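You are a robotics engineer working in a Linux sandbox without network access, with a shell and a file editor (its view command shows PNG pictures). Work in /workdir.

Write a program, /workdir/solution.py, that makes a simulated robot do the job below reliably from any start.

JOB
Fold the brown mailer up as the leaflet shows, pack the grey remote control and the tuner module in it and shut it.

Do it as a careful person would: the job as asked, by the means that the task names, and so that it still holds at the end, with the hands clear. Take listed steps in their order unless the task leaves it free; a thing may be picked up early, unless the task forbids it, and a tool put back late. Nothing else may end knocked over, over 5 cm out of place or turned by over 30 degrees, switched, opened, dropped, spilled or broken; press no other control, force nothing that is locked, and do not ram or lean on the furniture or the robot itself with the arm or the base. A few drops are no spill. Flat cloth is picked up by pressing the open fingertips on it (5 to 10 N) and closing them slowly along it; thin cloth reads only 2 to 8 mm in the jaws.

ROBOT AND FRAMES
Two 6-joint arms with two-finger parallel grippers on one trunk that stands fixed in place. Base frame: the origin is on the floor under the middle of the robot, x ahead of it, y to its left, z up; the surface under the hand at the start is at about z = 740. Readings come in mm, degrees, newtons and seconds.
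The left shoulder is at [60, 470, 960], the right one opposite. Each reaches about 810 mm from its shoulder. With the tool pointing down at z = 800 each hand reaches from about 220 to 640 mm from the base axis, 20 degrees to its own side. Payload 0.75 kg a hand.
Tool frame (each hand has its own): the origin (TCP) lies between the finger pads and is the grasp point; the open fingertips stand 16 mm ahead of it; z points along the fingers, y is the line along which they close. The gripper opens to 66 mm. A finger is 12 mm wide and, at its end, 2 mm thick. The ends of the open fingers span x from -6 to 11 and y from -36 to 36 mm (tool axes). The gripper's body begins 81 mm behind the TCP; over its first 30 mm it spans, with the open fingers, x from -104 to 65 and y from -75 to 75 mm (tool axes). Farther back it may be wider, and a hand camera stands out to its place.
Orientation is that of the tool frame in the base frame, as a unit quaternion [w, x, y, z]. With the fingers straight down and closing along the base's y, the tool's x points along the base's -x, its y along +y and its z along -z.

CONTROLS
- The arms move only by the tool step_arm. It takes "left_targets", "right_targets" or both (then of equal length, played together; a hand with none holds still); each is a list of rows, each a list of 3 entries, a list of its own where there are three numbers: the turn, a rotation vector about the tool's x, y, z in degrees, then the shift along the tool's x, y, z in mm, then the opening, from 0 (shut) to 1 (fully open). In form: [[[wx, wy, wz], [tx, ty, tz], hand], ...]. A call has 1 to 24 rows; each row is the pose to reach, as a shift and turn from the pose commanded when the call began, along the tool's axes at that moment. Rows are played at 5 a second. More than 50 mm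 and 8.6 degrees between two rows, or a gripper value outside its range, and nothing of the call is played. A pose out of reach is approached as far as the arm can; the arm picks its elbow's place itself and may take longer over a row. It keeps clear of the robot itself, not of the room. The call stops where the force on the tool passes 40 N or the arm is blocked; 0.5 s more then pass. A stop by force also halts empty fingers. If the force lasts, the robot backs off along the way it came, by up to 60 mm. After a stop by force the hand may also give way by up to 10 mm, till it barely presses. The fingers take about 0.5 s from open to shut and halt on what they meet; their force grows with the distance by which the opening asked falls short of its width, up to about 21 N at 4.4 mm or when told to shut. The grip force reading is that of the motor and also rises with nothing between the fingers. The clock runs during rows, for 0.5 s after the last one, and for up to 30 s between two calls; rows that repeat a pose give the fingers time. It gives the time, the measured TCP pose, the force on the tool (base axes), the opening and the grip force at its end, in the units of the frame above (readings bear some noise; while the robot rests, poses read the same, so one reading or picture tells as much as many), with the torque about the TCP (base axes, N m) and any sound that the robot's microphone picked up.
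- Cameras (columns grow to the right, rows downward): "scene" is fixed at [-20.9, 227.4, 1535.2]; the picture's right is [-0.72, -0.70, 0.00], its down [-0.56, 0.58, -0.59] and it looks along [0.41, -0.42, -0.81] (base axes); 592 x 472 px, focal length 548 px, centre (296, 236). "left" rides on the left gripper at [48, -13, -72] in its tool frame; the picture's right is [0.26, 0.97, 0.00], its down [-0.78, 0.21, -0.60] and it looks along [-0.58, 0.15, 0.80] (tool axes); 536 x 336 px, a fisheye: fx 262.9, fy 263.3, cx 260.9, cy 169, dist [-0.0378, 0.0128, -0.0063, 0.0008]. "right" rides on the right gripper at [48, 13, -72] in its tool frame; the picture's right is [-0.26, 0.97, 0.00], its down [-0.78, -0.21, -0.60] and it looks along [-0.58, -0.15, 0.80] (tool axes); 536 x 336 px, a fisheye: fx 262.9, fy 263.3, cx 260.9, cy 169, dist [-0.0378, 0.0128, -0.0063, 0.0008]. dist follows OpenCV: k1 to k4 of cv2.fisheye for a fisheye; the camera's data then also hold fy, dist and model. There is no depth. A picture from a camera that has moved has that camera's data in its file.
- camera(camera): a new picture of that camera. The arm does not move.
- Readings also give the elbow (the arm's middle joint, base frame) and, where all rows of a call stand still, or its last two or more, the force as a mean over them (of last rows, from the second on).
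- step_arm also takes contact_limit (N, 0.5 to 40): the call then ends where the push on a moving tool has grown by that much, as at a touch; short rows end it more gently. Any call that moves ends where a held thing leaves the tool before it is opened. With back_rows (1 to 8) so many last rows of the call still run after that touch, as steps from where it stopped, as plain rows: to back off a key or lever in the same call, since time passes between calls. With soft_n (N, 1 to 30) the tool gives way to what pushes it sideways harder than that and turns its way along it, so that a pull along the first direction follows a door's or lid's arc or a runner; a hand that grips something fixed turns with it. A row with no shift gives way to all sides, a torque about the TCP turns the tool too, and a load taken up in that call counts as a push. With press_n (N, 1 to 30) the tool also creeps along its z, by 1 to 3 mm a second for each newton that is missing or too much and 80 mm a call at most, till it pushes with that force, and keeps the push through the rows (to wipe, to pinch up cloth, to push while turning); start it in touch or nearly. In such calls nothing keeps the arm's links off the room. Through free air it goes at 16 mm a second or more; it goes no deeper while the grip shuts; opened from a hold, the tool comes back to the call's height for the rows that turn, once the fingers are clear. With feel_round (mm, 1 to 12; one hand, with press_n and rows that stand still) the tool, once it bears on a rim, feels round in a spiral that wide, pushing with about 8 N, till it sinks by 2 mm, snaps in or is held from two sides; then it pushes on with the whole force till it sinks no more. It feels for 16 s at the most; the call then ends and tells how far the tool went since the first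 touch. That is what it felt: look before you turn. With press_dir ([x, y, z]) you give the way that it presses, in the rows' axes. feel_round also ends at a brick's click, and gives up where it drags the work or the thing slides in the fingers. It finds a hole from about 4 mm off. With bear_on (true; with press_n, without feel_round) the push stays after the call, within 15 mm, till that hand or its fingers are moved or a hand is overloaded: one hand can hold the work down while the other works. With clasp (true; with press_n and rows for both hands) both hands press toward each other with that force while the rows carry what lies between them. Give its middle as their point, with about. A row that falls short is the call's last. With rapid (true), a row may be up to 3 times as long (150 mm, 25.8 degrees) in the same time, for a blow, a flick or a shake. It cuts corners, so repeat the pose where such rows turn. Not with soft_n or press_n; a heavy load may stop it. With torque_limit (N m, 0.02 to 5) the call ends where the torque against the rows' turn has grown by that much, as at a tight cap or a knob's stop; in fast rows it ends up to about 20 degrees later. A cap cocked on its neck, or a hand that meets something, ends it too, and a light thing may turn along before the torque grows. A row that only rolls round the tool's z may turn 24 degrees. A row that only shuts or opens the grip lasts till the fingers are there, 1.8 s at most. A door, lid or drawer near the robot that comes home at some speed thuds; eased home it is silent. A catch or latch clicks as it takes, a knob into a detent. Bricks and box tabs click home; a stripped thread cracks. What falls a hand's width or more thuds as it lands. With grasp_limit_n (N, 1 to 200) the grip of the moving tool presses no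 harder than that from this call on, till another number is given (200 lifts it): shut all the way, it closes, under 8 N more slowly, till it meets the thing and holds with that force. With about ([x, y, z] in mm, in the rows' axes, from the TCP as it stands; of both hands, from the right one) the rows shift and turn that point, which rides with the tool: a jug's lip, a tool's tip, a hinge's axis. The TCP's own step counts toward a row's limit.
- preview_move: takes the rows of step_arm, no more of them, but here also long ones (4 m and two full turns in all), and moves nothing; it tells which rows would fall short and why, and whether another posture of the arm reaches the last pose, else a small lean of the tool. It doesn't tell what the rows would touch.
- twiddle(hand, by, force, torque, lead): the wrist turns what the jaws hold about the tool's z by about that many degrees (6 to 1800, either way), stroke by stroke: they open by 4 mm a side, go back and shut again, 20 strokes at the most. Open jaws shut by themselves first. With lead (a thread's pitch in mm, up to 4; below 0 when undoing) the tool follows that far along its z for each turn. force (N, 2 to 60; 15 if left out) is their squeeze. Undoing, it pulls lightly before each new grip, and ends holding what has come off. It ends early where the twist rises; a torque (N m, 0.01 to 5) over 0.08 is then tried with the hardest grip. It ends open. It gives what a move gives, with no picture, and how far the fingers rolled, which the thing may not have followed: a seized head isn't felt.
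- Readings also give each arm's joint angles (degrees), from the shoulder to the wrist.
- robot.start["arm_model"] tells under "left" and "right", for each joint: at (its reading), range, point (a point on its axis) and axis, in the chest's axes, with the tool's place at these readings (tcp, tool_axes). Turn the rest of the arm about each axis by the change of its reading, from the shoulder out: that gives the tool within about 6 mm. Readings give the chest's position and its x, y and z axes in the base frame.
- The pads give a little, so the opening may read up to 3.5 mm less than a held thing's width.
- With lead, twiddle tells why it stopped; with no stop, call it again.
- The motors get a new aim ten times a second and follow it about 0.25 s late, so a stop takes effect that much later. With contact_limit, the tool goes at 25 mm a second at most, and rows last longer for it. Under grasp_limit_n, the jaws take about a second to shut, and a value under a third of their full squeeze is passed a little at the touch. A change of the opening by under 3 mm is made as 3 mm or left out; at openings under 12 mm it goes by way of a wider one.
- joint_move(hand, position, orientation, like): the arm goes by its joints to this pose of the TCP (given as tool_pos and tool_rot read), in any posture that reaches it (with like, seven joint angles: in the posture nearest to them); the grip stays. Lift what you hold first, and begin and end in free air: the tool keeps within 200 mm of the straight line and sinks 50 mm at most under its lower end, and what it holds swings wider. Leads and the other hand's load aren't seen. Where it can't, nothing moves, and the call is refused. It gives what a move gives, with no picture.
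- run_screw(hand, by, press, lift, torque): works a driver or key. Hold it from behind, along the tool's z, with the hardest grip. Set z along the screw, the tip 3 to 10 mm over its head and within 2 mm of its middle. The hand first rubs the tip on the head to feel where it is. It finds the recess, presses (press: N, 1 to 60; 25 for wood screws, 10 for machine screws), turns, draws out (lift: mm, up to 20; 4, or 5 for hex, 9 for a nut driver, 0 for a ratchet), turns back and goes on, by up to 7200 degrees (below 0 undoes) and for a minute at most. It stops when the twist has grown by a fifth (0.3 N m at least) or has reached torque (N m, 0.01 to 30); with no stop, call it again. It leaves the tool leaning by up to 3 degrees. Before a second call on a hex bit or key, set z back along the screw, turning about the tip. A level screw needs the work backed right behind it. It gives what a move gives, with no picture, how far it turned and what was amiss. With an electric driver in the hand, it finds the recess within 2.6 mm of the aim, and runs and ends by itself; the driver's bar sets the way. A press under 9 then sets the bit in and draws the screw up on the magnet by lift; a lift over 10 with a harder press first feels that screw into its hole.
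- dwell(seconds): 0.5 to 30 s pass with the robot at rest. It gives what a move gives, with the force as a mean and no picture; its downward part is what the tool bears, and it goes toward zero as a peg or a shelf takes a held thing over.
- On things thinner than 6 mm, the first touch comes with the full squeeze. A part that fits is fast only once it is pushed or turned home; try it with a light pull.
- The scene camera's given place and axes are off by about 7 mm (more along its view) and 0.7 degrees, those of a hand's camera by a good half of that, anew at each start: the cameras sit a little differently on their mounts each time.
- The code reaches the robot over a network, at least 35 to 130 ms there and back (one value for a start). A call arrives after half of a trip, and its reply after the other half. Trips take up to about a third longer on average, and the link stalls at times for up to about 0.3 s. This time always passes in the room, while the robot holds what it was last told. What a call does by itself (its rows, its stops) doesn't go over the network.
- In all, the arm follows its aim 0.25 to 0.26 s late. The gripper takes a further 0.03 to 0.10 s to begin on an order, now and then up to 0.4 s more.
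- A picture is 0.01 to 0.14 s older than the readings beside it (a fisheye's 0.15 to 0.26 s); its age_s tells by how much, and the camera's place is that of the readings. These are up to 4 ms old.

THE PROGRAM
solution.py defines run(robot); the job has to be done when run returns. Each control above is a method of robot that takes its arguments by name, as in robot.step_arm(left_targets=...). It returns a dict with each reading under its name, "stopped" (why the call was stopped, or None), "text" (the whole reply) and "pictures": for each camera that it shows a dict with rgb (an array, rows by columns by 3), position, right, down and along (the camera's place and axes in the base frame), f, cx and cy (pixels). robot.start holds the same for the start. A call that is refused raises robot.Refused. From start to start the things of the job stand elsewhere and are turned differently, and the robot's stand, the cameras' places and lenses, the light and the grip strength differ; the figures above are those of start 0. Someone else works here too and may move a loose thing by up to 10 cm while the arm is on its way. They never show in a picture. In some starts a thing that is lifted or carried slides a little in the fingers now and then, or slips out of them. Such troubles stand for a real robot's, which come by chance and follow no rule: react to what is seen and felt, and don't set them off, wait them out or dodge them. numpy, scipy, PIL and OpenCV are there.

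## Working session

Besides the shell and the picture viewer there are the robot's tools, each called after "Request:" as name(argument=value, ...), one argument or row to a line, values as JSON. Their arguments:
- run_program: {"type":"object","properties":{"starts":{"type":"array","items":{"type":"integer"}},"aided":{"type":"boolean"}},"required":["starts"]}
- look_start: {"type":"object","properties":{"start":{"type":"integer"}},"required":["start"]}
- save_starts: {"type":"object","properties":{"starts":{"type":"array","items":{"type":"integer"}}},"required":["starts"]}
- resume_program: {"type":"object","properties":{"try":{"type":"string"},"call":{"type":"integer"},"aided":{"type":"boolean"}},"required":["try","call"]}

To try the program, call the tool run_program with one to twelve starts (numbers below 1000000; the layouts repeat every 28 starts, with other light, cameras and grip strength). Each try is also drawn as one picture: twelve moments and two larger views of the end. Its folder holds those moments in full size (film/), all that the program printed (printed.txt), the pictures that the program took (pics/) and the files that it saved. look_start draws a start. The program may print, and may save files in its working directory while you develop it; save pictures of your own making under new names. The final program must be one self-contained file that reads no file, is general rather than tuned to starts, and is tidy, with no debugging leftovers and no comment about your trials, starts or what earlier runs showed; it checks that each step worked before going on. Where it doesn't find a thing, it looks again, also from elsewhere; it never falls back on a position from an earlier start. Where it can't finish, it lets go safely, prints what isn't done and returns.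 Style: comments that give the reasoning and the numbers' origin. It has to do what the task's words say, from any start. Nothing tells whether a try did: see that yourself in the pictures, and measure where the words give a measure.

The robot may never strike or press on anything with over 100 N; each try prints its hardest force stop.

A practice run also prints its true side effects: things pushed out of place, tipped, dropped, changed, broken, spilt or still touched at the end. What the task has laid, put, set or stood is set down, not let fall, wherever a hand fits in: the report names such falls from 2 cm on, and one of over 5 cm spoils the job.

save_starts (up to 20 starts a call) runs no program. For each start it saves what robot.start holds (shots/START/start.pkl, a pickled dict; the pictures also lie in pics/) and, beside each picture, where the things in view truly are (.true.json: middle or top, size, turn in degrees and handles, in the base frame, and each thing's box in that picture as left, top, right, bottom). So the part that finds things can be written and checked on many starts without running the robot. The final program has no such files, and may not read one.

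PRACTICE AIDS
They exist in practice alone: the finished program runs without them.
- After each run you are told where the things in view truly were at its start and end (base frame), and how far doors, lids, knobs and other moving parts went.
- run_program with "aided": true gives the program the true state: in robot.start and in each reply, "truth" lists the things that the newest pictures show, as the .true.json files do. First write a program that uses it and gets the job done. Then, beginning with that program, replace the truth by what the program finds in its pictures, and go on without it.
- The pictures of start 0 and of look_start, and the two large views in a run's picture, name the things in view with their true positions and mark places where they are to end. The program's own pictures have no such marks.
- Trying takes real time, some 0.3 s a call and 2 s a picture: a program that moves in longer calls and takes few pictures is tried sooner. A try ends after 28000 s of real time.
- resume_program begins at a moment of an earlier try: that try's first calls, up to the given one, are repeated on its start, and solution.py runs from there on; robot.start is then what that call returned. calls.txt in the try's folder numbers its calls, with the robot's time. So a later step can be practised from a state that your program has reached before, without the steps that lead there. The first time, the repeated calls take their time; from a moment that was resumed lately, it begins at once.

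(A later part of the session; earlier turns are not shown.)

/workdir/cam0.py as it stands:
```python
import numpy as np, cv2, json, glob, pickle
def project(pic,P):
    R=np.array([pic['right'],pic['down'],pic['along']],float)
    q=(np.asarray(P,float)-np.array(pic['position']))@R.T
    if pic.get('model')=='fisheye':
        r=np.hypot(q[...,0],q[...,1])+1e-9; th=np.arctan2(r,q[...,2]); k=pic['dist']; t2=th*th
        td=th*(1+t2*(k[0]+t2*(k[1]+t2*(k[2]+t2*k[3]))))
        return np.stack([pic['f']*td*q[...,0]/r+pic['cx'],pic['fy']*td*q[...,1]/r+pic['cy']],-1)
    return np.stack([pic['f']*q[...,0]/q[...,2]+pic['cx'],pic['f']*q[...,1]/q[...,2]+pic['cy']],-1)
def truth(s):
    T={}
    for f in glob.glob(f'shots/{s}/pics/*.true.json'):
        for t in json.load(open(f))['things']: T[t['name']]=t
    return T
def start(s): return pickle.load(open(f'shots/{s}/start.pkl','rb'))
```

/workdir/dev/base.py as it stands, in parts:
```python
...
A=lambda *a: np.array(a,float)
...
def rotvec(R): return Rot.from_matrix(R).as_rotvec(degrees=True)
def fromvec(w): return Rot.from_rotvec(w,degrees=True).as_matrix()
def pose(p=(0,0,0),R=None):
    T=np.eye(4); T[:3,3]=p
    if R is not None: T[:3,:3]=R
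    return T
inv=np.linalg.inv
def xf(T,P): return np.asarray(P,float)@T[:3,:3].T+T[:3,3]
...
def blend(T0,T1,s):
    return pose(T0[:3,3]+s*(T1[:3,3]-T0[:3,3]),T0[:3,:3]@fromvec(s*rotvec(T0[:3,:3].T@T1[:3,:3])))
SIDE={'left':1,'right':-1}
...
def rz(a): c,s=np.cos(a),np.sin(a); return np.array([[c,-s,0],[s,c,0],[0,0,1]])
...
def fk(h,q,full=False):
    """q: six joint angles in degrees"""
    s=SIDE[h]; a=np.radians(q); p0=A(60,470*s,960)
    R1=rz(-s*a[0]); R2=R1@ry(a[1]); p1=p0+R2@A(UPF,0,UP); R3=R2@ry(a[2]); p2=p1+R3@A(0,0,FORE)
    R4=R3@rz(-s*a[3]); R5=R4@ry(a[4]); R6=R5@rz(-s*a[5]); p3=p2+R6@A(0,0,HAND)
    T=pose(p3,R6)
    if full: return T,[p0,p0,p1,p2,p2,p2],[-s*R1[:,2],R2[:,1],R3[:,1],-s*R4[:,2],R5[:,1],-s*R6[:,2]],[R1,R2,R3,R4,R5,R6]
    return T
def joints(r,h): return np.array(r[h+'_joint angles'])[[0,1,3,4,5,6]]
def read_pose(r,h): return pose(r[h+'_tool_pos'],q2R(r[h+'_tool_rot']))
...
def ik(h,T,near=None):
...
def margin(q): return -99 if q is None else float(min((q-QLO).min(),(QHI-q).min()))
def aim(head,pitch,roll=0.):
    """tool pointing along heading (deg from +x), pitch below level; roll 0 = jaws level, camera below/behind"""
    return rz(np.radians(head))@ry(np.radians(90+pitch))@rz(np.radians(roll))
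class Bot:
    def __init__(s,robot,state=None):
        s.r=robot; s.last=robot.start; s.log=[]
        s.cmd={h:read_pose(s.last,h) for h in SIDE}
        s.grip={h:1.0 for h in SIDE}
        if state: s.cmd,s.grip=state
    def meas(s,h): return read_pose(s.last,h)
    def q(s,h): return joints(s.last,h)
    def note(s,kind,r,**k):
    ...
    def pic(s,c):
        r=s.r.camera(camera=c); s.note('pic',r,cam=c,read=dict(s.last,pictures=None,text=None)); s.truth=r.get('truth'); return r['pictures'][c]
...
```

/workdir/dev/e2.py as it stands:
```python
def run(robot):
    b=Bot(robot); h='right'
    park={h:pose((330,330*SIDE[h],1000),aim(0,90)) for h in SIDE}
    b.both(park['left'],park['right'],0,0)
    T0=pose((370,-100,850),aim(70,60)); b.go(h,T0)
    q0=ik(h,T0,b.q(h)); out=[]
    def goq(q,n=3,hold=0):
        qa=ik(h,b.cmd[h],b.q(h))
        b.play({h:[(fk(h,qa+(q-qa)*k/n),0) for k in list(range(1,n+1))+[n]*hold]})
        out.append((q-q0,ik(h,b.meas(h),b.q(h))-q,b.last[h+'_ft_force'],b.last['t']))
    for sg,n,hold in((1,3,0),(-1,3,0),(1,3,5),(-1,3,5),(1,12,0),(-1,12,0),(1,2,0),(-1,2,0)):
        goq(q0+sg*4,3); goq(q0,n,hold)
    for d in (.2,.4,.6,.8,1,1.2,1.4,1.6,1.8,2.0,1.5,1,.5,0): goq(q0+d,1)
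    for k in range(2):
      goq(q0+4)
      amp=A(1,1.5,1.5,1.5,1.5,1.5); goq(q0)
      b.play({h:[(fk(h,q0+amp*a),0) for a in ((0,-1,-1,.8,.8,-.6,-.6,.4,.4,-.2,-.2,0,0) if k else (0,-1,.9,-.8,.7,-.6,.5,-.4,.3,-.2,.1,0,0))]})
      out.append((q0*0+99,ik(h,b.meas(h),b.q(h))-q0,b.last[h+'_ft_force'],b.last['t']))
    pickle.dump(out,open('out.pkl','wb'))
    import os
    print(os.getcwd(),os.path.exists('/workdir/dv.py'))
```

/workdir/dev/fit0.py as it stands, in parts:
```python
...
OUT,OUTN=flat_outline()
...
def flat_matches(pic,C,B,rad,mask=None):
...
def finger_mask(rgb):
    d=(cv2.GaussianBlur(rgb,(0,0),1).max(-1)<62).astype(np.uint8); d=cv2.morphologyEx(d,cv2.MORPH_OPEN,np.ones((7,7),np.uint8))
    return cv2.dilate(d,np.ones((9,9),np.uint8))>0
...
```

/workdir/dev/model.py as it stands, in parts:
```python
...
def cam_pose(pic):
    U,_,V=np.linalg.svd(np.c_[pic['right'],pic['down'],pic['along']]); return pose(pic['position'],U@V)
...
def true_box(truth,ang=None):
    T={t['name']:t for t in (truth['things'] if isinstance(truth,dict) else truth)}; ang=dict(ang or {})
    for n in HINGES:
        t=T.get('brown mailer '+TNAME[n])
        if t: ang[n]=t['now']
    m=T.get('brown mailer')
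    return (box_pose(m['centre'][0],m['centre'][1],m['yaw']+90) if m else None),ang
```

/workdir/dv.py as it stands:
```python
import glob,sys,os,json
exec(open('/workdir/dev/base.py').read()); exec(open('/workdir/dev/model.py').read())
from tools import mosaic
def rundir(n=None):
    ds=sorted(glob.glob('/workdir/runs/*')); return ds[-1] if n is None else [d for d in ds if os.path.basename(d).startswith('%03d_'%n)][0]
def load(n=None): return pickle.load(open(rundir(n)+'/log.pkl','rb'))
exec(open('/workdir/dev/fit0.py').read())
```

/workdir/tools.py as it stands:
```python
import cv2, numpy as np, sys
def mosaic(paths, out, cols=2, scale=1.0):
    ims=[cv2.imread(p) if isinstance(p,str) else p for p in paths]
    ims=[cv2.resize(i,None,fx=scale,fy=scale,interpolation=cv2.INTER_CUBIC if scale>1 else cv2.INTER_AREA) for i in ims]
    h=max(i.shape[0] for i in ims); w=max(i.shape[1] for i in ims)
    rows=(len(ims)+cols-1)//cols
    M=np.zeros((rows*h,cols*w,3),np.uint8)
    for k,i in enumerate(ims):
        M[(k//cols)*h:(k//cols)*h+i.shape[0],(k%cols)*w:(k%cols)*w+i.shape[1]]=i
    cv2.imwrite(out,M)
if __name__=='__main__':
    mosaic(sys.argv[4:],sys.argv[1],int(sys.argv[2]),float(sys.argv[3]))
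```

Request:
run_program(
  starts=[10],
  aided=true,
)

```text
start 10: the program crashed; ended at 45 s after 35 calls; force stops 0; side effects: none; picture: runs/006_start10/film.png
truly, at the start (base frame, mm): brown mailer middle [372.0, -4.0, 741.0], turned -90.0 degrees; grey remote control middle [371.0, -353.0, 749.0], turned 87.0 degrees; brown mailer inside top [376.0, -3.0, 743.0], turned -90.0 degrees; tuner module middle [395.0, 300.0, 748.0], turned 51.0 degrees; brown mailer right front ear middle [287.0, -119.0, 741.0], turned to -0.0 degrees (shut 90.0, open 0.0); brown mailer right outer wall middle [372.0, -128.0, 741.0], turned to -0.0 degrees (shut 90.0, open 0.0); brown mailer right wall top middle [373.0, -161.0, 741.0], turned to 0.0 degrees (shut 90.0, open 0.0); brown mailer right inner wall middle [373.0, -195.0, 741.0], turned to 0.0 degrees (shut 90.0, open 0.0); brown mailer left front ear middle [285.0, 111.0, 741.0], turned to -0.0 degrees (shut 90.0, open 0.0); brown mailer front wall middle [285.0, -4.0, 741.0], turned to 0.0 degrees (shut 90.0, open 0.0); brown mailer left outer wall middle [371.0, 120.0, 741.0], turned to -0.0 degrees (shut 90.0, open 0.0); brown mailer right back ear middle [458.0, -118.0, 741.0], turned to 0.0 degrees (shut 90.0, open 0.0); brown mailer left wall top middle [370.0, 154.0, 741.0], turned to 0.0 degrees (shut 90.0, open 0.0); brown mailer left inner wall middle [370.0, 188.0, 741.0], turned to 0.0 degrees (shut 90.0, open 0.0); brown mailer back wall middle [459.0, -3.0, 741.0], turned to -0.0 degrees (shut 90.0, open 0.0); brown mailer left back ear middle [456.0, 112.0, 741.0], turned to 0.0 degrees (shut 90.0, open 0.0)
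truly, at the end (base frame, mm): brown mailer middle [372.0, -4.0, 741.0], turned -90.0 degrees; grey remote control middle [371.0, -353.0, 749.0], turned 87.0 degrees; brown mailer inside top [376.0, -3.0, 743.0], turned -90.0 degrees; tuner module middle [395.0, 300.0, 748.0], turned 51.0 degrees; brown mailer right outer wall middle [372.0, -128.0, 741.0], turned to -0.0 degrees (shut 90.0, open 0.0); brown mailer right wall top middle [373.0, -161.0, 741.0], turned to 0.0 degrees (shut 90.0, open 0.0); brown mailer right front ear middle [287.0, -119.0, 741.0], turned to -0.0 degrees (shut 90.0, open 0.0); brown mailer right back ear middle [458.0, -118.0, 741.0], turned to 0.0 degrees (shut 90.0, open 0.0); brown mailer right inner wall middle [373.0, -195.0, 741.0], turned to 0.0 degrees (shut 90.0, open 0.0); brown mailer front wall middle [285.0, -4.0, 741.0], turned to 0.0 degrees (shut 90.0, open 0.0); brown mailer back wall middle [459.0, -3.0, 741.0], turned to -0.0 degrees (shut 90.0, open 0.0); brown mailer right lid wing middle [545.0, -107.0, 741.0], turned to 0.0 degrees (shut 90.0, open 0.0); lens brush middle [325.0, 377.0, 789.0], turned -90.0 degrees; brown mailer lid middle [544.0, -2.0, 741.0], turned to -0.0 degrees (shut 90.0, open 0.0); air blower middle [400.0, 377.0, 796.0], turned -90.0 degrees; brown mailer left outer wall middle [371.0, 120.0, 741.0], turned to -0.0 degrees (shut 90.0, open 0.0)
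truly, parts that move: brown mailer right front ear turns from 90 (shut) to 0 (open) degrees: -0 at the start, -0 to -0 on the way, -0 at the end; brown mailer right outer wall turns from 90 (shut) to 0 (open) degrees: -0 at the start, -0 to -0 on the way, -0 at the end; brown mailer right wall top turns from 90 (shut) to 0 (open) degrees: 0 at the start, 0 to 0 on the way, 0 at the end; brown mailer right inner wall turns from 90 (shut) to 0 (open) degrees: 0 at the start, 0 to 0 on the way, 0 at the end; brown mailer left front ear turns from 90 (shut) to 0 (open) degrees: -0 at the start, -0 to -0 on the way, -0 at the end; brown mailer front wall turns from 90 (shut) to 0 (open) degrees: 0 at the start, 0 to 0 on the way, 0 at the end; brown mailer left outer wall turns from 90 (shut) to 0 (open) degrees: -0 at the start, -0 to -0 on the way, -0 at the end; brown mailer right back ear turns from 90 (shut) to 0 (open) degrees: 0 at the start, 0 to 0 on the way, 0 at the end
Traceback (most recent call last):
  File "solution.py", line 112, in run
    b.play({h:[(fk(h,q0+amp*a),0) for a in ((0,-1,-1,.8,.8,-.6,-.6,.4,.4,-.2,-.2,0,0) if k else (0,-1,.9,-.8,.7,-.6,.5,-.4,.3,-.2,.1,0,0))]})
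    ~~~~~~^^^^^^^^^^^^^^^^^^^^^^^^^^^^^^^^^^^^^^^^^^^^^^^^^^^^^^^^^^^^^^^^^^^^^^^^^^^^^^^^^^^^^^^^^^^^^^^^^^^^^^^^^^^^^^^^^^^^^^^^^^^^^^^^^^^
  File "solution.py", line 76, in play
    r=s.r.step_arm(**args,**kw); s.last=r
Refused: row 3 steps farther than a row can; nothing moved
```

```bash
cd /workdir; python3 - <<'E'
from dv import *
np.set_printoptions(precision=2,suppress=True,linewidth=200)
for a,b,F,t in pickle.load(open(rundir()+'/out.pkl','rb')): print(round(a[0],1),b,F,t)
E
```

```text
Traceback (most recent call last):
  File "<stdin>", line 3, in <module>
FileNotFoundError: [Errno 2] No such file or directory: '/workdir/runs/006_start10/out.pkl'
```

```bash
cd /workdir; sed -i 's/amp=A(1,1.5,1.5,1.5,1.5,1.5)/amp=A(.9,1.,1.,1.,1.,1.)/' dev/e2.py; cat dev/base.py dev/e2.py > solution.py
cat > dry.py <<'E'
"""Kinematic stand-in for the robot: checks row limits and joint limits of a script before a real try."""
from dv import *
import runpy
class Refused(Exception): pass
class Fake:
    Refused=Refused
    def __init__(s,start):
        s.start=start; s.r=dict(start); s.T={h:read_pose(start,h) for h in SIDE}; s.q={h:joints(start,h) for h in SIDE}; s.n=0
    def step_arm(s,left_targets=None,right_targets=None,**k):
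        s.n+=1
        for h,rows in(('left',left_targets),('right',right_targets)):
            if rows is None: continue
            assert len(rows)<=24; prev=np.eye(4)
            for i,(w,t,g) in enumerate(rows):
                D=pose(t,fromvec(w)); E=inv(prev)@D; prev=D
                assert np.linalg.norm(E[:3,3])<=50 and np.linalg.norm(rotvec(E[:3,:3]))<=8.6,(s.n,h,i,E[:3,3],rotvec(E[:3,:3]))
                q=ik(h,s.T[h]@D,s.q[h]); assert margin(q)>0,('limit',s.n,h,i,q); assert abs(q-s.q[h]).max()<60,('jump',s.n,h,q,s.q[h]); s.q[h]=q
            s.T[h]=T=s.T[h]@D; x=Rot.from_matrix(T[:3,:3]).as_quat()
            s.r=dict(s.r); s.r[h+'_tool_pos']=T[:3,3].tolist(); s.r[h+'_tool_rot']=x[[3,0,1,2]].tolist(); s.r[h+'_joint angles']=np.insert(s.q[h],2,0).tolist(); s.r[h+'_grip_width']=66*g
        return s.r
    def camera(s,camera): return dict(stopped=None,text='',pictures=s.start['pictures'],truth=s.start.get('truth'))
    def dwell(s,seconds): return s.r
if __name__=='__main__':
    st=pickle.load(open(f'shots/{sys.argv[1]}/start.pkl','rb')); os.makedirs('/tmp/dry',exist_ok=True); os.chdir('/tmp/dry')
    f=Fake(st); runpy.run_path('/workdir/solution.py')['run'](f); print('dry ok',f.n,'calls')
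E
python3 dry.py 10
```

```text
/tmp/dry True
dry ok 38 calls
```

Request:
run_program(
  starts=[10],
  aided=true,
)

```text
start 10: the program ran to its end; ended at 54 s after 38 calls; force stops 0; side effects: none; picture: runs/007_start10/film.png
truly, at the start (base frame, mm): brown mailer middle [372.0, -4.0, 741.0], turned -90.0 degrees; grey remote control middle [371.0, -353.0, 749.0], turned 87.0 degrees; brown mailer inside top [376.0, -3.0, 743.0], turned -90.0 degrees; tuner module middle [395.0, 300.0, 748.0], turned 51.0 degrees; brown mailer right front ear middle [287.0, -119.0, 741.0], turned to -0.0 degrees (shut 90.0, open 0.0); brown mailer right outer wall middle [372.0, -128.0, 741.0], turned to -0.0 degrees (shut 90.0, open 0.0); brown mailer right wall top middle [373.0, -161.0, 741.0], turned to 0.0 degrees (shut 90.0, open 0.0); brown mailer right inner wall middle [373.0, -195.0, 741.0], turned to 0.0 degrees (shut 90.0, open 0.0); brown mailer left front ear middle [285.0, 111.0, 741.0], turned to -0.0 degrees (shut 90.0, open 0.0); brown mailer front wall middle [285.0, -4.0, 741.0], turned to 0.0 degrees (shut 90.0, open 0.0); brown mailer left outer wall middle [371.0, 120.0, 741.0], turned to -0.0 degrees (shut 90.0, open 0.0); brown mailer right back ear middle [458.0, -118.0, 741.0], turned to 0.0 degrees (shut 90.0, open 0.0); brown mailer left wall top middle [370.0, 154.0, 741.0], turned to 0.0 degrees (shut 90.0, open 0.0); brown mailer left inner wall middle [370.0, 188.0, 741.0], turned to 0.0 degrees (shut 90.0, open 0.0); brown mailer back wall middle [459.0, -3.0, 741.0], turned to -0.0 degrees (shut 90.0, open 0.0); brown mailer left back ear middle [456.0, 112.0, 741.0], turned to 0.0 degrees (shut 90.0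, open 0.0)
truly, at the end (base frame, mm): brown mailer middle [372.0, -4.0, 741.0], turned -90.0 degrees; grey remote control middle [371.0, -353.0, 749.0], turned 87.0 degrees; brown mailer inside top [376.0, -3.0, 743.0], turned -90.0 degrees; tuner module middle [395.0, 300.0, 748.0], turned 51.0 degrees; brown mailer right outer wall middle [372.0, -128.0, 741.0], turned to -0.0 degrees (shut 90.0, open 0.0); brown mailer right wall top middle [373.0, -161.0, 741.0], turned to 0.0 degrees (shut 90.0, open 0.0); brown mailer right front ear middle [287.0, -119.0, 741.0], turned to -0.0 degrees (shut 90.0, open 0.0); brown mailer right back ear middle [458.0, -118.0, 741.0], turned to 0.0 degrees (shut 90.0, open 0.0); brown mailer right inner wall middle [373.0, -195.0, 741.0], turned to 0.0 degrees (shut 90.0, open 0.0); brown mailer front wall middle [285.0, -4.0, 741.0], turned to 0.0 degrees (shut 90.0, open 0.0); brown mailer back wall middle [459.0, -3.0, 741.0], turned to -0.0 degrees (shut 90.0, open 0.0); brown mailer right lid wing middle [545.0, -107.0, 741.0], turned to 0.0 degrees (shut 90.0, open 0.0); lens brush middle [325.0, 377.0, 789.0], turned -90.0 degrees; brown mailer lid middle [544.0, -2.0, 741.0], turned to -0.0 degrees (shut 90.0, open 0.0); air blower middle [400.0, 377.0, 796.0], turned -90.0 degrees; brown mailer left outer wall middle [371.0, 120.0, 741.0], turned to -0.0 degrees (shut 90.0, open 0.0)
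truly, parts that move: brown mailer right front ear turns from 90 (shut) to 0 (open) degrees: -0 at the start, -0 to -0 on the way, -0 at the end; brown mailer right outer wall turns from 90 (shut) to 0 (open) degrees: -0 at the start, -0 to -0 on the way, -0 at the end; brown mailer right wall top turns from 90 (shut) to 0 (open) degrees: 0 at the start, 0 to 0 on the way, 0 at the end; brown mailer right inner wall turns from 90 (shut) to 0 (open) degrees: 0 at the start, 0 to 0 on the way, 0 at the end; brown mailer left front ear turns from 90 (shut) to 0 (open) degrees: -0 at the start, -0 to -0 on the way, -0 at the end; brown mailer front wall turns from 90 (shut) to 0 (open) degrees: 0 at the start, 0 to 0 on the way, 0 at the end; brown mailer left outer wall turns from 90 (shut) to 0 (open) degrees: -0 at the start, -0 to -0 on the way, -0 at the end; brown mailer right back ear turns from 90 (shut) to 0 (open) degrees: 0 at the start, 0 to 0 on the way, 0 at the end
/workdir/runs/007_start10 True
```

```bash
cd /workdir; python3 - <<'E'
from dv import *
np.set_printoptions(precision=2,suppress=True,linewidth=200)
for a,b,F,t in pickle.load(open(rundir()+'/out.pkl','rb')): print(round(a[0],1),b,F,t)
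E
```

```text
4.0 [-0.08 -0.25 -0.7   0.1  -0.21 -0.22] [0.4, 0.8, 1.3] 6.3
0.0 [ 0.03  0.94  0.51  0.6   0.37 -0.14] [0.1, 1.1, -3.5] 7.5
-4.0 [ 0.12  1.04  0.33  0.7   0.57 -0.23] [0.7, 0.3, -4.2] 8.8
0.0 [-0.13 -0.5  -0.52  0.09  0.25 -0.35] [-0.1, -0.1, 1.5] 10.0
4.0 [-0.28 -0.79 -0.25  0.04  0.1  -0.56] [1.0, 0.6, 2.9] 11.3
0.0 [ 0.25  0.99  0.33 -0.51  0.23  0.67] [0.1, -0.4, -4.2] 13.5
-4.0 [-0.03  0.77  0.81  1.11  0.37 -1.04] [0.7, 1.1, -3.4] 14.8
0.0 [-0.22 -1.05  0.37  0.72  0.12 -1.03] [0.1, 0.9, 2.4] 17.0
4.0 [-0.12 -1.01  0.24  0.05 -0.34 -0.37] [1.0, 0.7, 2.4] 18.2
0.0 [ 0.23  0.84  0.31 -0.16  0.47  0.33] [0.9, 0.5, -3.9] 21.3
-4.0 [-0.01  0.84  0.67  1.26  0.43 -1.03] [0.7, 0.0, -5.1] 22.5
0.0 [-0.31 -0.56 -0.2   0.42 -0.13 -0.39] [1.0, 0.3, 2.2] 25.6
4.0 [-0.42 -0.79  0.06  0.57 -0.09 -1.06] [1.5, 0.6, 1.9] 26.8
0.0 [0.17 0.41 0.83 0.09 0.33 0.54] [0.7, -0.4, -4.4] 27.9
-4.0 [-0.16  0.77  0.21  0.76  1.09 -0.67] [0.2, 0.4, -4.5] 29.3
0.0 [-0.24 -0.93 -0.03  0.32  0.13 -0.69] [1.0, 0.8, 1.2] 30.4
0.2 [-0.21 -0.67 -0.08 -0.05  0.25 -0.05] [-1.0, -0.3, 1.3] 31.2
0.4 [-0.28 -0.71 -0.08  0.21  0.18 -0.45] [-0.3, 0.1, 2.6] 32.0
0.6 [-0.39 -0.68 -0.17  0.57  0.23 -0.68] [0.6, 0.9, 3.1] 32.9
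0.8 [-0.26 -0.65 -0.37 -0.13  0.28  0.22] [1.3, -1.3, 2.3] 33.7
1.0 [-0.17 -0.68 -0.34 -0.67  0.37  0.83] [-0.3, -0.6, 2.0] 34.6
1.2 [-0.25 -0.79  0.03  0.19  0.09 -0.26] [-0.6, -0.5, 1.4] 35.6
1.4 [-0.31 -0.66 -0.29 -0.08  0.47 -0.26] [-1.6, -1.0, 1.9] 36.4
1.6 [-0.13 -0.61 -0.45 -0.49  0.49  0.49] [-0.3, -1.1, 1.7] 37.3
1.8 [-0.17 -0.73 -0.3   0.23  0.24 -0.28] [1.8, 1.3, 2.5] 38.1
2.0 [-0.01 -0.6  -0.58 -0.72  0.39  0.85] [-0.1, -1.1, 2.6] 39.0
1.5 [ 0.19 -0.09  0.01  0.43  0.25 -0.3 ] [1.3, 0.5, -0.4] 39.8
1.0 [ 0.17  0.42  0.27 -0.41  0.58  0.53] [-1.2, -0.7, -1.4] 40.7
0.5 [ 0.12  0.75  0.45 -0.04  0.43  0.39] [-0.6, -0.3, -4.7] 41.6
0.0 [ 0.29  0.89  0.34 -0.56  0.54  0.89] [0.2, 0.0, -4.9] 42.4
4.0 [-0.12 -0.66 -0.5  -0.31  0.01 -0.1 ] [-0.3, 0.5, 2.5] 43.7
0.0 [ 0.01  0.48  0.39 -0.24  1.01  0.47] [0.5, 0.1, -4.2] 44.9
99.0 [ 0.14 -0.04  0.17 -0.41  0.29  0.48] [0.5, -0.2, -0.9] 48.1
4.0 [-0.28 -0.45 -0.67  0.1   0.25 -0.3 ] [0.1, 0.1, 2.3] 49.4
0.0 [ 0.13  1.03  0.19  0.06  0.45 -0.04] [0.0, -0.3, -5.0] 50.6
99.0 [ 0.1   0.22  0.19  1.14 -0.26 -1.23] [3.3, 3.0, -1.1] 53.9
```

```bash
cd /workdir; python3 - <<'E'
from dv import *
np.set_printoptions(precision=2,suppress=True,linewidth=200)
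from cam0 import start
# fingertips in the hand pictures, over many starts
ims=[]
for s in (0,3,7,10):
  for h in SIDE:
    d=start(s); pic=d['pictures'][h]; T=read_pose(d,h); C=cam_pose(pic)
    im=cv2.resize(np.clip(pic['rgb'][...,::-1].astype(float)**.6*9.2,0,255).astype(np.uint8),None,fx=3,fy=3,interpolation=cv2.INTER_CUBIC)
    for y in(-33,33):
        for x,z in((-6,16),(0,16),(6,16),(0,0)):
            u=(project(pic,C,xf(T,[x,y,z]))+.5)*3; cv2.circle(im,tuple(u.astype(int)),2,(0,0,255) if z else (0,255,0),-1)
    ims.append(im[240:600,380:1220])
mosaic(ims,'v/a.png',2,.9)
E
```

```text
(no output)
```

View /workdir/v/a.png

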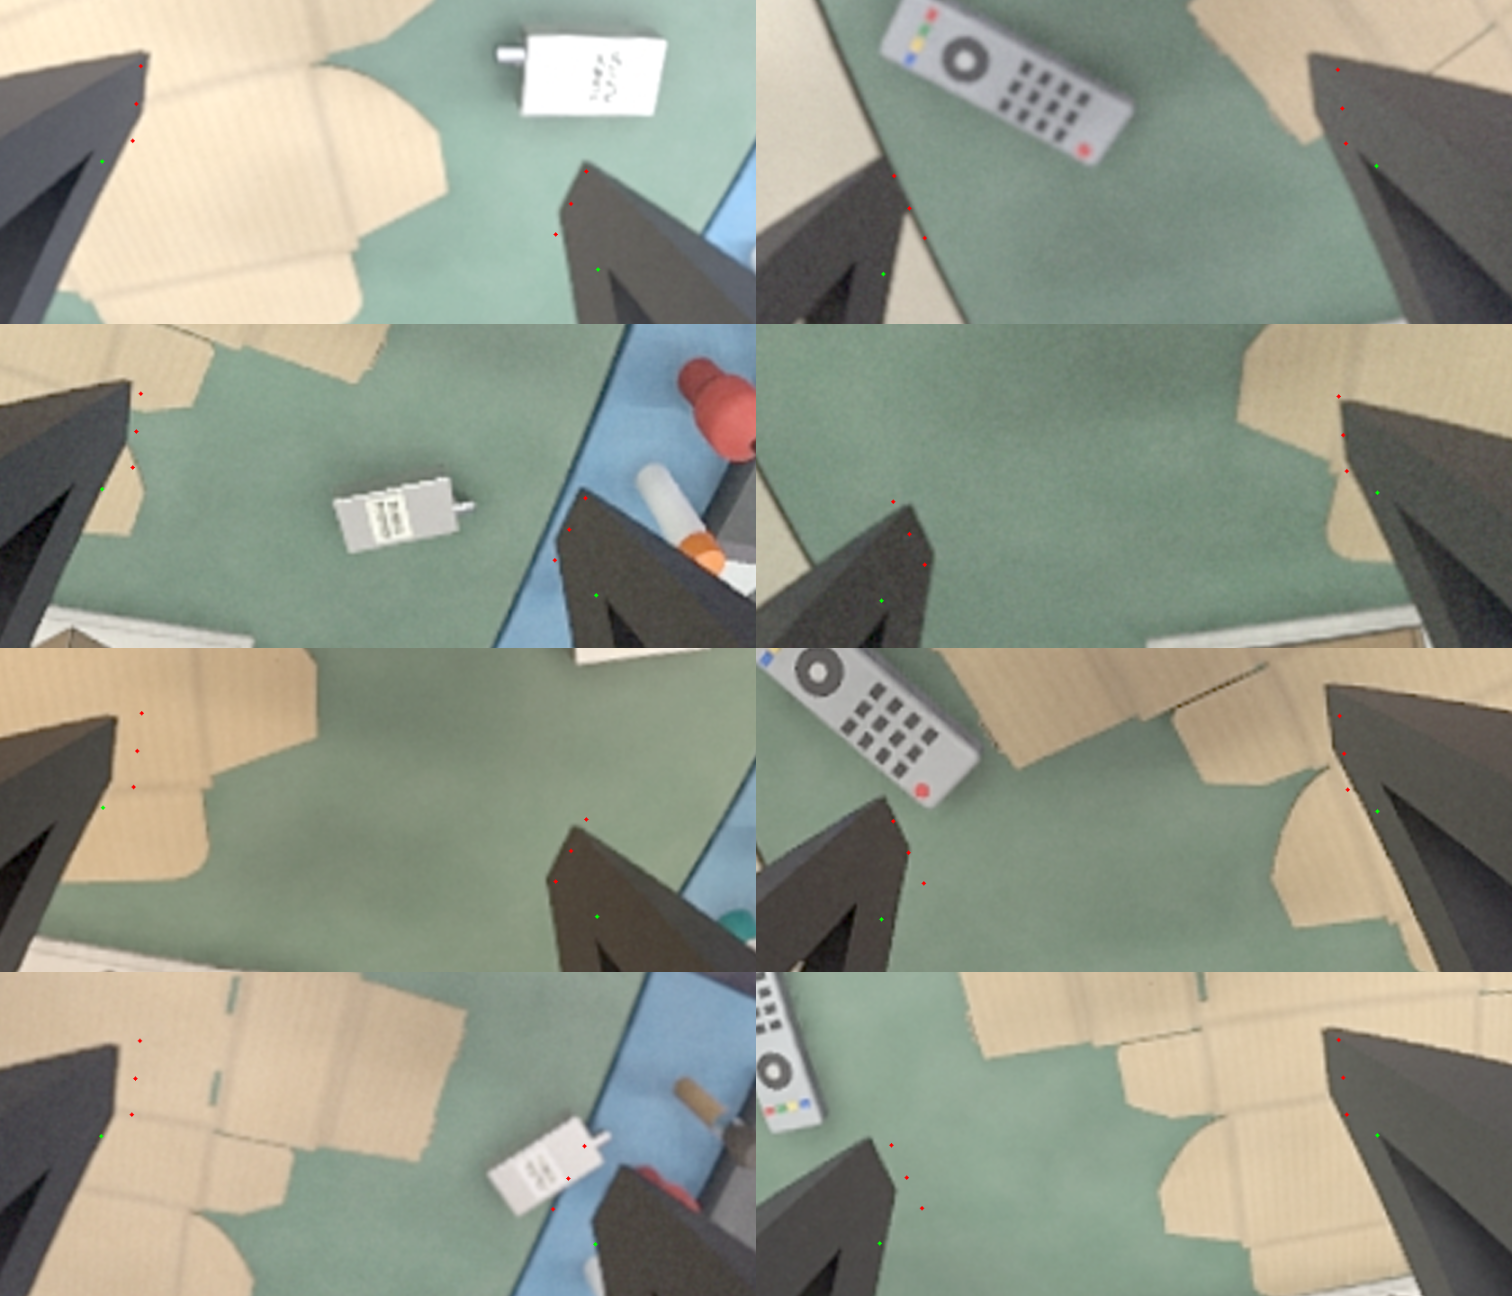

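```bash
cd /workdir; python3 - <<'E'
import re
s=open('dev/base.py').read()
s=s[:s.index('class Bot:')]
open('dev/base.py','w').write(s)
E
cat > dev/bot.py <<'E'
MOUNT={h:pose((48,-12.8*s,-71.7),Rot.from_matrix(A([.256*s,-.775,-.577],[.967,.206*s,.153*s],[0,-.597,.802])).as_matrix()) for h,s in SIDE.items()}
FRICTION=A(.22,.78,.38,.15,.25,.15)
def grav(h,q):
    T,P,Ax,R=fk(h,q,True); pts=[((P[1]+P[2])/2,.8,1),(P[2]+(P[3]-P[2])*.45,.75,2),(P[3]+T[:3,2]*90,.9,4)]
    return np.array([0]+[sum(m*((c[0]-P[j][0])*Ax[j][1]-(c[1]-P[j][1])*Ax[j][0]) for c,m,k in pts if k>=j)*9.81e-3 for j in range(1,5)]+[0])
PRIOR=A(.7,.7,.7,3,3,3, 8,8,8,.6,.6,.6, 3,3,6,.4,.4,.4, .01,.1,.15,.6,.4,.01)
def true_tool(h,x,q,T,g=None):
    g=grav(h,q) if g is None else g
    S=A(60,470*SIDE[h],960); R=fromvec(x[9:12])
    return pose(S-R@S+x[6:9],R)@fk(h,q+x[:6]+g*x[18:24])@inv(fk(h,q))@T
def mount(h,x): return MOUNT[h]@pose(x[12:15],fromvec(x[15:18]))
def err6(E): return np.r_[E[:3,3],rotvec(E[:3,:3])]
class Bot:
    def __init__(s,robot):
        s.r=robot; s.last=robot.start; s.log=[]; s.ncall=0
        s.cmd={h:read_pose(s.last,h) for h in SIDE}
        s.grip={h:1.0 for h in SIDE}; s.x={h:np.zeros(24) for h in SIDE}
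        s.want={h:s.cmd[h] for h in SIDE}; s.qw={h:s.q(h) for h in SIDE}; s.lead={h:np.zeros(6) for h in SIDE}
        s.views=[]; s.B=None; s.ang={}; s.tang={}; s.tB=None; s.lines=[]; s.states={}
    KEEP=('cmd','grip','x','want','qw','lead','views','B','ang','tang','tB','ncall','last')
    def mark(s,name):
        import copy
        s.states[name]=copy.deepcopy({k:getattr(s,k) for k in s.KEEP}); s.say('MARK',name,'call',s.ncall)
    def restore(s,path,name):
        for k,v in pickle.load(open(path+'/states.pkl','rb'))[name].items(): setattr(s,k,v)
    def say(s,*a): s.lines.append(' '.join(str(np.round(x,1)) if isinstance(x,(np.ndarray,float)) else str(x) for x in a))
    def save(s):
        pickle.dump(s.log,open('log.pkl','wb')); pickle.dump(s.states,open('states.pkl','wb')); open('say.txt','w').write('\n'.join(s.lines)+'\n')
    def q(s,h): return joints(s.last,h)
    def tool(s,h): return true_tool(h,s.x[h],s.q(h),read_pose(s.last,h))
    def to_read(s,h,T,near):
        R=T
        for _ in range(4):
            q=ik(h,R,near)
            if q is None: return None
            R=R@inv(true_tool(h,s.x[h],q,R))@T
        return ik(h,R,near)
    def note(s,kind,r,**k):
        s.ncall+=1
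        if r.get('truth'):
            B,s.tang=true_box(r['truth'],s.tang); s.tB=s.tB if B is None else B
        s.log.append(dict(kind=kind,r={a:b for a,b in r.items() if a!='text'},want=dict(s.want),tool={h:s.tool(h) for h in SIDE},grip=dict(s.grip),x=dict(s.x),B=s.B,tB=s.tB,tang=dict(s.tang),ncall=s.ncall,**k))
    def play(s,paths,comp=1.,**kw):
        n=max(len(p) for p in paths.values()); plan={}
        for h,p in paths.items():
            q=s.qw[h]; lead=s.lead[h]; plan[h]=[]
            for T,g in p+[p[-1]]*(n-len(p)):
                q1=s.to_read(h,T,q)
                if margin(q1)<1 or abs(q1-q).max()>40: raise RuntimeError(f'{h} cannot reach {T[:3,3].round()} {q1} from {q}')
                lead=np.clip(lead+4*(q1-q),-FRICTION,FRICTION); q=q1
                plan[h].append((fk(h,q+comp*lead),g,T,q,lead))
        for i in range(0,n,24):
            args={}
            for h,p in plan.items():
                I=inv(s.cmd[h]); args[h+'_targets']=[[rotvec((I@e[0])[:3,:3]).tolist(),(I@e[0])[:3,3].tolist(),float(e[1])] for e in p[i:i+24]]
            r=s.r.step_arm(**args,**kw); s.last=r
            for h,p in plan.items():
                s.cmd[h],s.grip[h],s.want[h],s.qw[h],s.lead[h]=p[min(i+23,n-1)]
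                if r['stopped'] or 'press_n' in kw: s.sync(h)
            s.note('move',r)
            if r['stopped']: s.say('STOP',r['stopped']); break
            extra=[l for l in r['text'].split('\n') if not l.startswith(('t:','left','right','chest','truth'))]
            if extra: s.say('TEXT',extra)
        return r
    def sync(s,h): s.cmd[h]=read_pose(s.last,h); s.want[h]=s.tool(h); s.qw[h]=ik(h,s.cmd[h],s.q(h)); s.lead[h]=np.zeros(6)
    def line(s,h,Ts,g=None,mm=30,deg=6,hold=0):
        rows=[];T0=s.want[h];g=s.grip[h] if g is None else g
        for T in (Ts if isinstance(Ts,list) else [Ts]):
            n=int(max(np.linalg.norm(T[:3,3]-T0[:3,3])/mm,np.linalg.norm(rotvec(T0[:3,:3].T@T[:3,:3]))/deg))+1
            rows+=[(blend(T0,T,k/n),g) for k in range(1,n+1)]; T0=T
        return rows+[rows[-1]]*hold
    def jline(s,h,T,g=None,mm=30,deg=6,hold=0):
        """straight in joint space"""
        g=s.grip[h] if g is None else g; q0=s.qw[h]; q1=s.to_read(h,T,q0)
        if margin(q1)<1: raise RuntimeError(f'{h} cannot reach {T[:3,3].round()} {q1}')
        Ts=[true_tool(h,s.x[h],q,fk(h,q)) for q in np.linspace(q0,q1,max(2,int(abs(q1-q0).max()/2)+2))]
        cost=np.cumsum([0]+[max(np.linalg.norm(b[:3,3]-a[:3,3])/mm,np.linalg.norm(rotvec(a[:3,:3].T@b[:3,:3]))/deg,1e-6) for a,b in zip(Ts,Ts[1:])])
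        n=int(cost[-1])+1; u=np.interp(np.arange(1,n+1)/n*cost[-1],cost,np.linspace(0,1,len(Ts)))
        rows=[(true_tool(h,s.x[h],q,fk(h,q)),g) for q in q0+(q1-q0)*u[:,None]]
        return rows+[rows[-1]]*hold
    def go(s,h,Ts,g=None,mm=30,deg=6,hold=0,**kw): return s.play({h:s.line(h,Ts,g,mm,deg,hold)},**kw)
    def jgo(s,h,T,g=None,mm=30,deg=6,hold=0,**kw): return s.play({h:s.jline(h,T,g,mm,deg,hold)},**kw)
    def pic(s,c):
        r=s.r.camera(camera=c); s.note('pic',r,cam=c,read=dict(s.last,pictures=None,text=None)); return r['pictures'][c]
    def cam(s,h,pic):
        T=cam_pose(pic)@inv(MOUNT[h]); return true_tool(h,s.x[h],s.q(h),T)@mount(h,s.x[h])
    def show(s,h,tag=''):
        d=s.tool(h); c=s.want[h]; R=s.B[:3,:3].T
        s.say(tag,h[0],'#',s.ncall,'tip',xf(inv(s.B)@d,(2,0,16)),'err',R@(d[:3,3]-c[:3,3]),'F',R@s.last[h+'_ft_force'],'w',s.last[h+'_grip_width'],s.last[h+'_grasp_force'])
    def angles(s,tag=''):
        s.say(tag,'#',s.ncall,{k:round(v) for k,v in s.tang.items() if abs(v)>.5},None if s.tB is None else np.r_[s.tB[:2,3],np.degrees(np.arctan2(s.tB[1,0],s.tB[0,0]))])
    def add_view(s,h,pic):
        C,n,m,info=fit_view(pic,s.B,s.cam(h,pic),sum(v[0]==h for v in s.views)<3)
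        s.say('view',h,n,m,err6(inv(s.cam(h,pic))@C))
        if n>60 and m<.35:
            cov=inv(info)+np.diag(A(.4,.4,.4,.12,.12,.12)**2); q=s.q(h)
            s.views.append((h,q,cam_pose(pic)@inv(MOUNT[h]),inv(s.B)@C,np.linalg.cholesky(inv(cov)).T,grav(h,q)))
            s.solve()
    def solve(s):
        B0=s.B
        def unpack(z): return B0@pose((z[0],z[1],0),rz(np.radians(z[2]))),{'left':z[3:27],'right':z[27:]}
        def res(z):
            B,x=unpack(z)
            return np.concatenate([W@err6(inv(B@C)@true_tool(h,x[h],q,T,g)@mount(h,x[h])) for h,q,T,C,W,g in s.views]+[x['left']/PRIOR,x['right']/PRIOR,z[:3]/A(30,30,5)])
        r=least_squares(res,np.r_[0,0,0,s.x['left'],s.x['right']],loss='soft_l1',f_scale=2,x_scale=np.r_[5,5,1,PRIOR,PRIOR],max_nfev=8)
        s.B,s.x=unpack(r.x); s.rms=np.sqrt(np.mean(r.fun[:-51]**2))
        for h in SIDE: s.want[h]=true_tool(h,s.x[h],s.qw[h],fk(h,s.qw[h]))
def fit_view(pic,B,C0,coarse):
    mask=finger_mask(pic['rgb'])
    if coarse:
        f=cv2.GaussianBlur(pic['rgb'].astype(np.float32),(0,0),1); R=f[...,0]
        card=((R-f[...,1]>.06*R)&(f[...,1]-f[...,2]>.08*R)&(R>70)).astype(np.float32); M=cv2.GaussianBlur(np.where(mask,0,2*card-1).astype(np.float32),(0,0),3)
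        Pi=xf(B,np.c_[OUT-8*OUTN,np.full(len(OUT),CARD)])[::3]; Po=xf(B,np.c_[OUT+8*OUTN,np.full(len(OUT),CARD)])[::3]; P=np.r_[Pi,Po]; sg=np.r_[np.ones(len(Pi)),-np.ones(len(Po))]
        best=[]
        for a in np.arange(-10,10.1,1.5):
          for b in np.arange(-10,10.1,1.5):
            for c in np.arange(-6,6.1,3):
                C=C0@pose(R=fromvec((a,b,c))); uv=project(pic,C,P); best.append((map_coordinates(M,uv.T[::-1],order=1)@sg,a,b,c))
        C0=C0@pose(R=fromvec(max(best)[1:]))
    x=np.zeros(6); mk=lambda x:C0@pose(x[:3],fromvec(x[3:]))
    for rad in (16,12,8,5,3,3):
        P,uv,n=flat_matches(pic,mk(x),B,rad,mask)
        if len(P)<20: return C0,0,9,None
        f=lambda x:np.r_[((project(pic,mk(x),P)-uv)*n).sum(1),x[:3]/20*rad/3,x[3:]/6*rad/3]
        r=least_squares(f,x,loss='cauchy',f_scale=rad/5); x=r.x
    e=r.fun[:-6]
    return mk(x),len(e),float(np.median(abs(e))),r.jac.T@r.jac/1.0**2
TIP=A(2,0,16)
def at_tip(B,p,R,tip=TIP): return B@pose(np.asarray(p,float)-R@tip,R)
PARK={h:pose((330,330*SIDE[h],1000),aim(-20*SIDE[h],90)) for h in SIDE}
def calibrate(b):
    b.play({h:b.jline(h,PARK[h],1.) for h in SIDE})
    for h,s in SIDE.items():
        for x,y,z,hd,pt,rl in [(0,90,200,-20,90,0),(20,60,130,-40,75,70),(0,150,100,-90,55,0),(60,120,100,-110,60,-70),(60,80,110,-70,85,-80),(-60,100,100,-20,60,30),(0,20,100,-60,60,-90),(0,20,100,-60,60,90),(0,100,160,-60,80,0)]:
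            T=pose(b.B[:3,3]+A(x,y*s,z),aim(hd*s,pt,rl*s))
            if margin(b.to_read(h,T,b.qw[h]))<3: b.say('skip',x,y,z); continue
            b.jgo(h,T,hold=2); b.add_view(h,b.pic(h))
        b.jgo(h,PARK[h])
        b.say(h,b.x[h],'rms',b.rms)
    b.say('B',b.B[:3,3],np.degrees(np.arctan2(b.B[1,0],b.B[0,0])))
def run(robot):
    b=Bot(robot)
    np.set_printoptions(suppress=True,linewidth=250)
    try: main(b)
    finally: b.save()
E
cat > mk.sh <<'E'
#!/bin/bash
cd /workdir; cat dev/base.py dev/model.py dev/fit0.py dev/bot.py $(for f in "$@"; do echo dev/$f.py; done) > solution.py
E
chmod +x mk.sh; echo "exec(open('/workdir/dev/bot.py').read())" >> dv.py
cat > dev/e3.py <<'E'
def main(b):
    b.B,_=true_box(b.r.start['truth'])
    calibrate(b); b.pic('scene'); b.mark('cal')
    # side views of the right gripper in the left camera
    b.jgo('left',pose((400,90,900),aim(-70,50,0)))
    for hd,pt,rl,g in((70,50,0,1),(70,50,0,0),(70,50,90,0),(70,50,90,1),(20,70,90,.5),(20,70,0,.5),(70,50,180,.5)):
        b.jgo('right',pose((430,-20,850),aim(hd,pt,rl)),g,hold=3); b.pic('left'); b.pic('right'); b.show('right')
    b.pic('scene')
E
./mk.sh e3; python3 - <<'E'
import pickle,json,glob
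from cam0 import truth
for s in range(40):
    d=pickle.load(open(f'shots/{s}/start.pkl','rb')); d['truth']=list(truth(s).values()); pickle.dump(d,open(f'shots/{s}/start_t.pkl','wb'))
E
sed -i 's/start.pkl/start_t.pkl/' dry.py; sed -i 's/if n>60 and m<.35:/s.rms=0\n        if n>60 and m<.35:/' dev/bot.py; ./mk.sh e3;  python3 dry.py 10; cat /tmp/dry/say.txt | grep -v view | cut -c1-200
```

```text
dry ok 32 calls
left [-0.   0.4  0.1  0.  -0.1  0.1  0.  -0.   7.1  0.2  3.3  0.   0.   0.5 -3.2  0.6  0.3  0.2  0.   0.   0.   0.4  0.   0. ] rms 0.1
right [  1.2  -0.3  -0.   -0.    0.1  -0.1  -2.7 -10.2  -7.1   1.5   0.1   0.8  -1.3  -0.6   2.7   0.1   0.7  -0.   -0.   -0.   -0.   -0.2  -0.    0. ] rms 0.1
B [365.4 -15.5 740. ] -1.1
MARK cal call 42
 r # 46 tip [66.8  7.3 91.3] err [-0.7  2.3 -5.1] F [-0.3 -1.6  0.5] w 66.0 0.1
 r # 49 tip [66.8  7.3 91.3] err [-0.7  2.3 -5.1] F [-0.3 -1.6  0.5] w 0.0 0.1
 r # 52 tip [65.4  9.4 92.6] err [-0.7  2.3 -5.1] F [-0.3 -1.6  0.5] w 0.0 0.1
 r # 55 tip [65.4  9.4 92.6] err [-0.7  2.3 -5.1] F [-0.3 -1.6  0.5] w 66.0 0.1
 r # 58 tip [67.4  1.3 89. ] err [-1.6  0.8 -5.9] F [-0.3 -1.6  0.5] w 33.0 0.1
 r # 61 tip [66.4 -1.2 88.4] err [-1.6  0.8 -5.9] F [-0.3 -1.6  0.5] w 33.0 0.1
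 r # 65 tip [ 70.8   6.4 105.1] err [ 2.1 -1.7  6. ] F [-0.3 -1.6  0.5] w 33.0 0.1
```

Request:
run_program(
  starts=[10],
  aided=true,
)

```text
start 10: the program ran to its end; ended at 120 s after 66 calls; force stops 0; side effects: none; picture: runs/008_start10/film.png
truly, at the start (base frame, mm): brown mailer middle [372.0, -4.0, 741.0], turned -90.0 degrees; grey remote control middle [371.0, -353.0, 749.0], turned 87.0 degrees; brown mailer inside top [376.0, -3.0, 743.0], turned -90.0 degrees; tuner module middle [395.0, 300.0, 748.0], turned 51.0 degrees; brown mailer right front ear middle [287.0, -119.0, 741.0], turned to -0.0 degrees (shut 90.0, open 0.0); brown mailer right outer wall middle [372.0, -128.0, 741.0], turned to -0.0 degrees (shut 90.0, open 0.0); brown mailer right wall top middle [373.0, -161.0, 741.0], turned to 0.0 degrees (shut 90.0, open 0.0); brown mailer right inner wall middle [373.0, -195.0, 741.0], turned to 0.0 degrees (shut 90.0, open 0.0); brown mailer left front ear middle [285.0, 111.0, 741.0], turned to -0.0 degrees (shut 90.0, open 0.0); brown mailer front wall middle [285.0, -4.0, 741.0], turned to 0.0 degrees (shut 90.0, open 0.0); brown mailer left outer wall middle [371.0, 120.0, 741.0], turned to -0.0 degrees (shut 90.0, open 0.0); brown mailer right back ear middle [458.0, -118.0, 741.0], turned to 0.0 degrees (shut 90.0, open 0.0); brown mailer left wall top middle [370.0, 154.0, 741.0], turned to 0.0 degrees (shut 90.0, open 0.0); brown mailer left inner wall middle [370.0, 188.0, 741.0], turned to 0.0 degrees (shut 90.0, open 0.0); brown mailer back wall middle [459.0, -3.0, 741.0], turned to -0.0 degrees (shut 90.0, open 0.0); brown mailer left back ear middle [456.0, 112.0, 741.0], turned to 0.0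 degrees (shut 90.0, open 0.0)
truly, at the end (base frame, mm): brown mailer middle [372.0, -4.0, 741.0], turned -90.0 degrees; grey remote control middle [371.0, -353.0, 749.0], turned 87.0 degrees; brown mailer inside top [376.0, -3.0, 743.0], turned -90.0 degrees; tuner module middle [395.0, 300.0, 748.0], turned 51.0 degrees; brown mailer back wall middle [459.0, -3.0, 741.0], turned to -0.0 degrees (shut 90.0, open 0.0); brown mailer right back ear middle [458.0, -118.0, 741.0], turned to 0.0 degrees (shut 90.0, open 0.0); brown mailer lid middle [544.0, -2.0, 741.0], turned to -0.0 degrees (shut 90.0, open 0.0); brown mailer right outer wall middle [372.0, -128.0, 741.0], turned to -0.0 degrees (shut 90.0, open 0.0); brown mailer left outer wall middle [371.0, 120.0, 741.0], turned to -0.0 degrees (shut 90.0, open 0.0); brown mailer left back ear middle [456.0, 112.0, 741.0], turned to 0.0 degrees (shut 90.0, open 0.0); brown mailer left wall top middle [370.0, 154.0, 741.0], turned to 0.0 degrees (shut 90.0, open 0.0); brown mailer right lid wing middle [545.0, -107.0, 741.0], turned to 0.0 degrees (shut 90.0, open 0.0); brown mailer front wall middle [285.0, -4.0, 741.0], turned to 0.0 degrees (shut 90.0, open 0.0); brown mailer right wall top middle [373.0, -161.0, 741.0], turned to 0.0 degrees (shut 90.0, open 0.0); brown mailer left inner wall middle [370.0, 188.0, 741.0], turned to 0.0 degrees (shut 90.0, open 0.0); brown mailer left lid wing middle [544.0, 102.0, 741.0], turned to 0.0 degrees (shut 90.0, open 0.0)
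truly, parts that move: brown mailer right front ear turns from 90 (shut) to 0 (open) degrees: -0 at the start, -0 to -0 on the way, -0 at the end; brown mailer right outer wall turns from 90 (shut) to 0 (open) degrees: -0 at the start, -0 to -0 on the way, -0 at the end; brown mailer right wall top turns from 90 (shut) to 0 (open) degrees: 0 at the start, 0 to 0 on the way, 0 at the end; brown mailer right inner wall turns from 90 (shut) to 0 (open) degrees: 0 at the start, 0 to 0 on the way, 0 at the end; brown mailer left front ear turns from 90 (shut) to 0 (open) degrees: -0 at the start, -0 to -0 on the way, -0 at the end; brown mailer front wall turns from 90 (shut) to 0 (open) degrees: 0 at the start, 0 to 0 on the way, 0 at the end; brown mailer left outer wall turns from 90 (shut) to 0 (open) degrees: -0 at the start, -0 to -0 on the way, -0 at the end; brown mailer right back ear turns from 90 (shut) to 0 (open) degrees: 0 at the start, 0 to 0 on the way, 0 at the end
```

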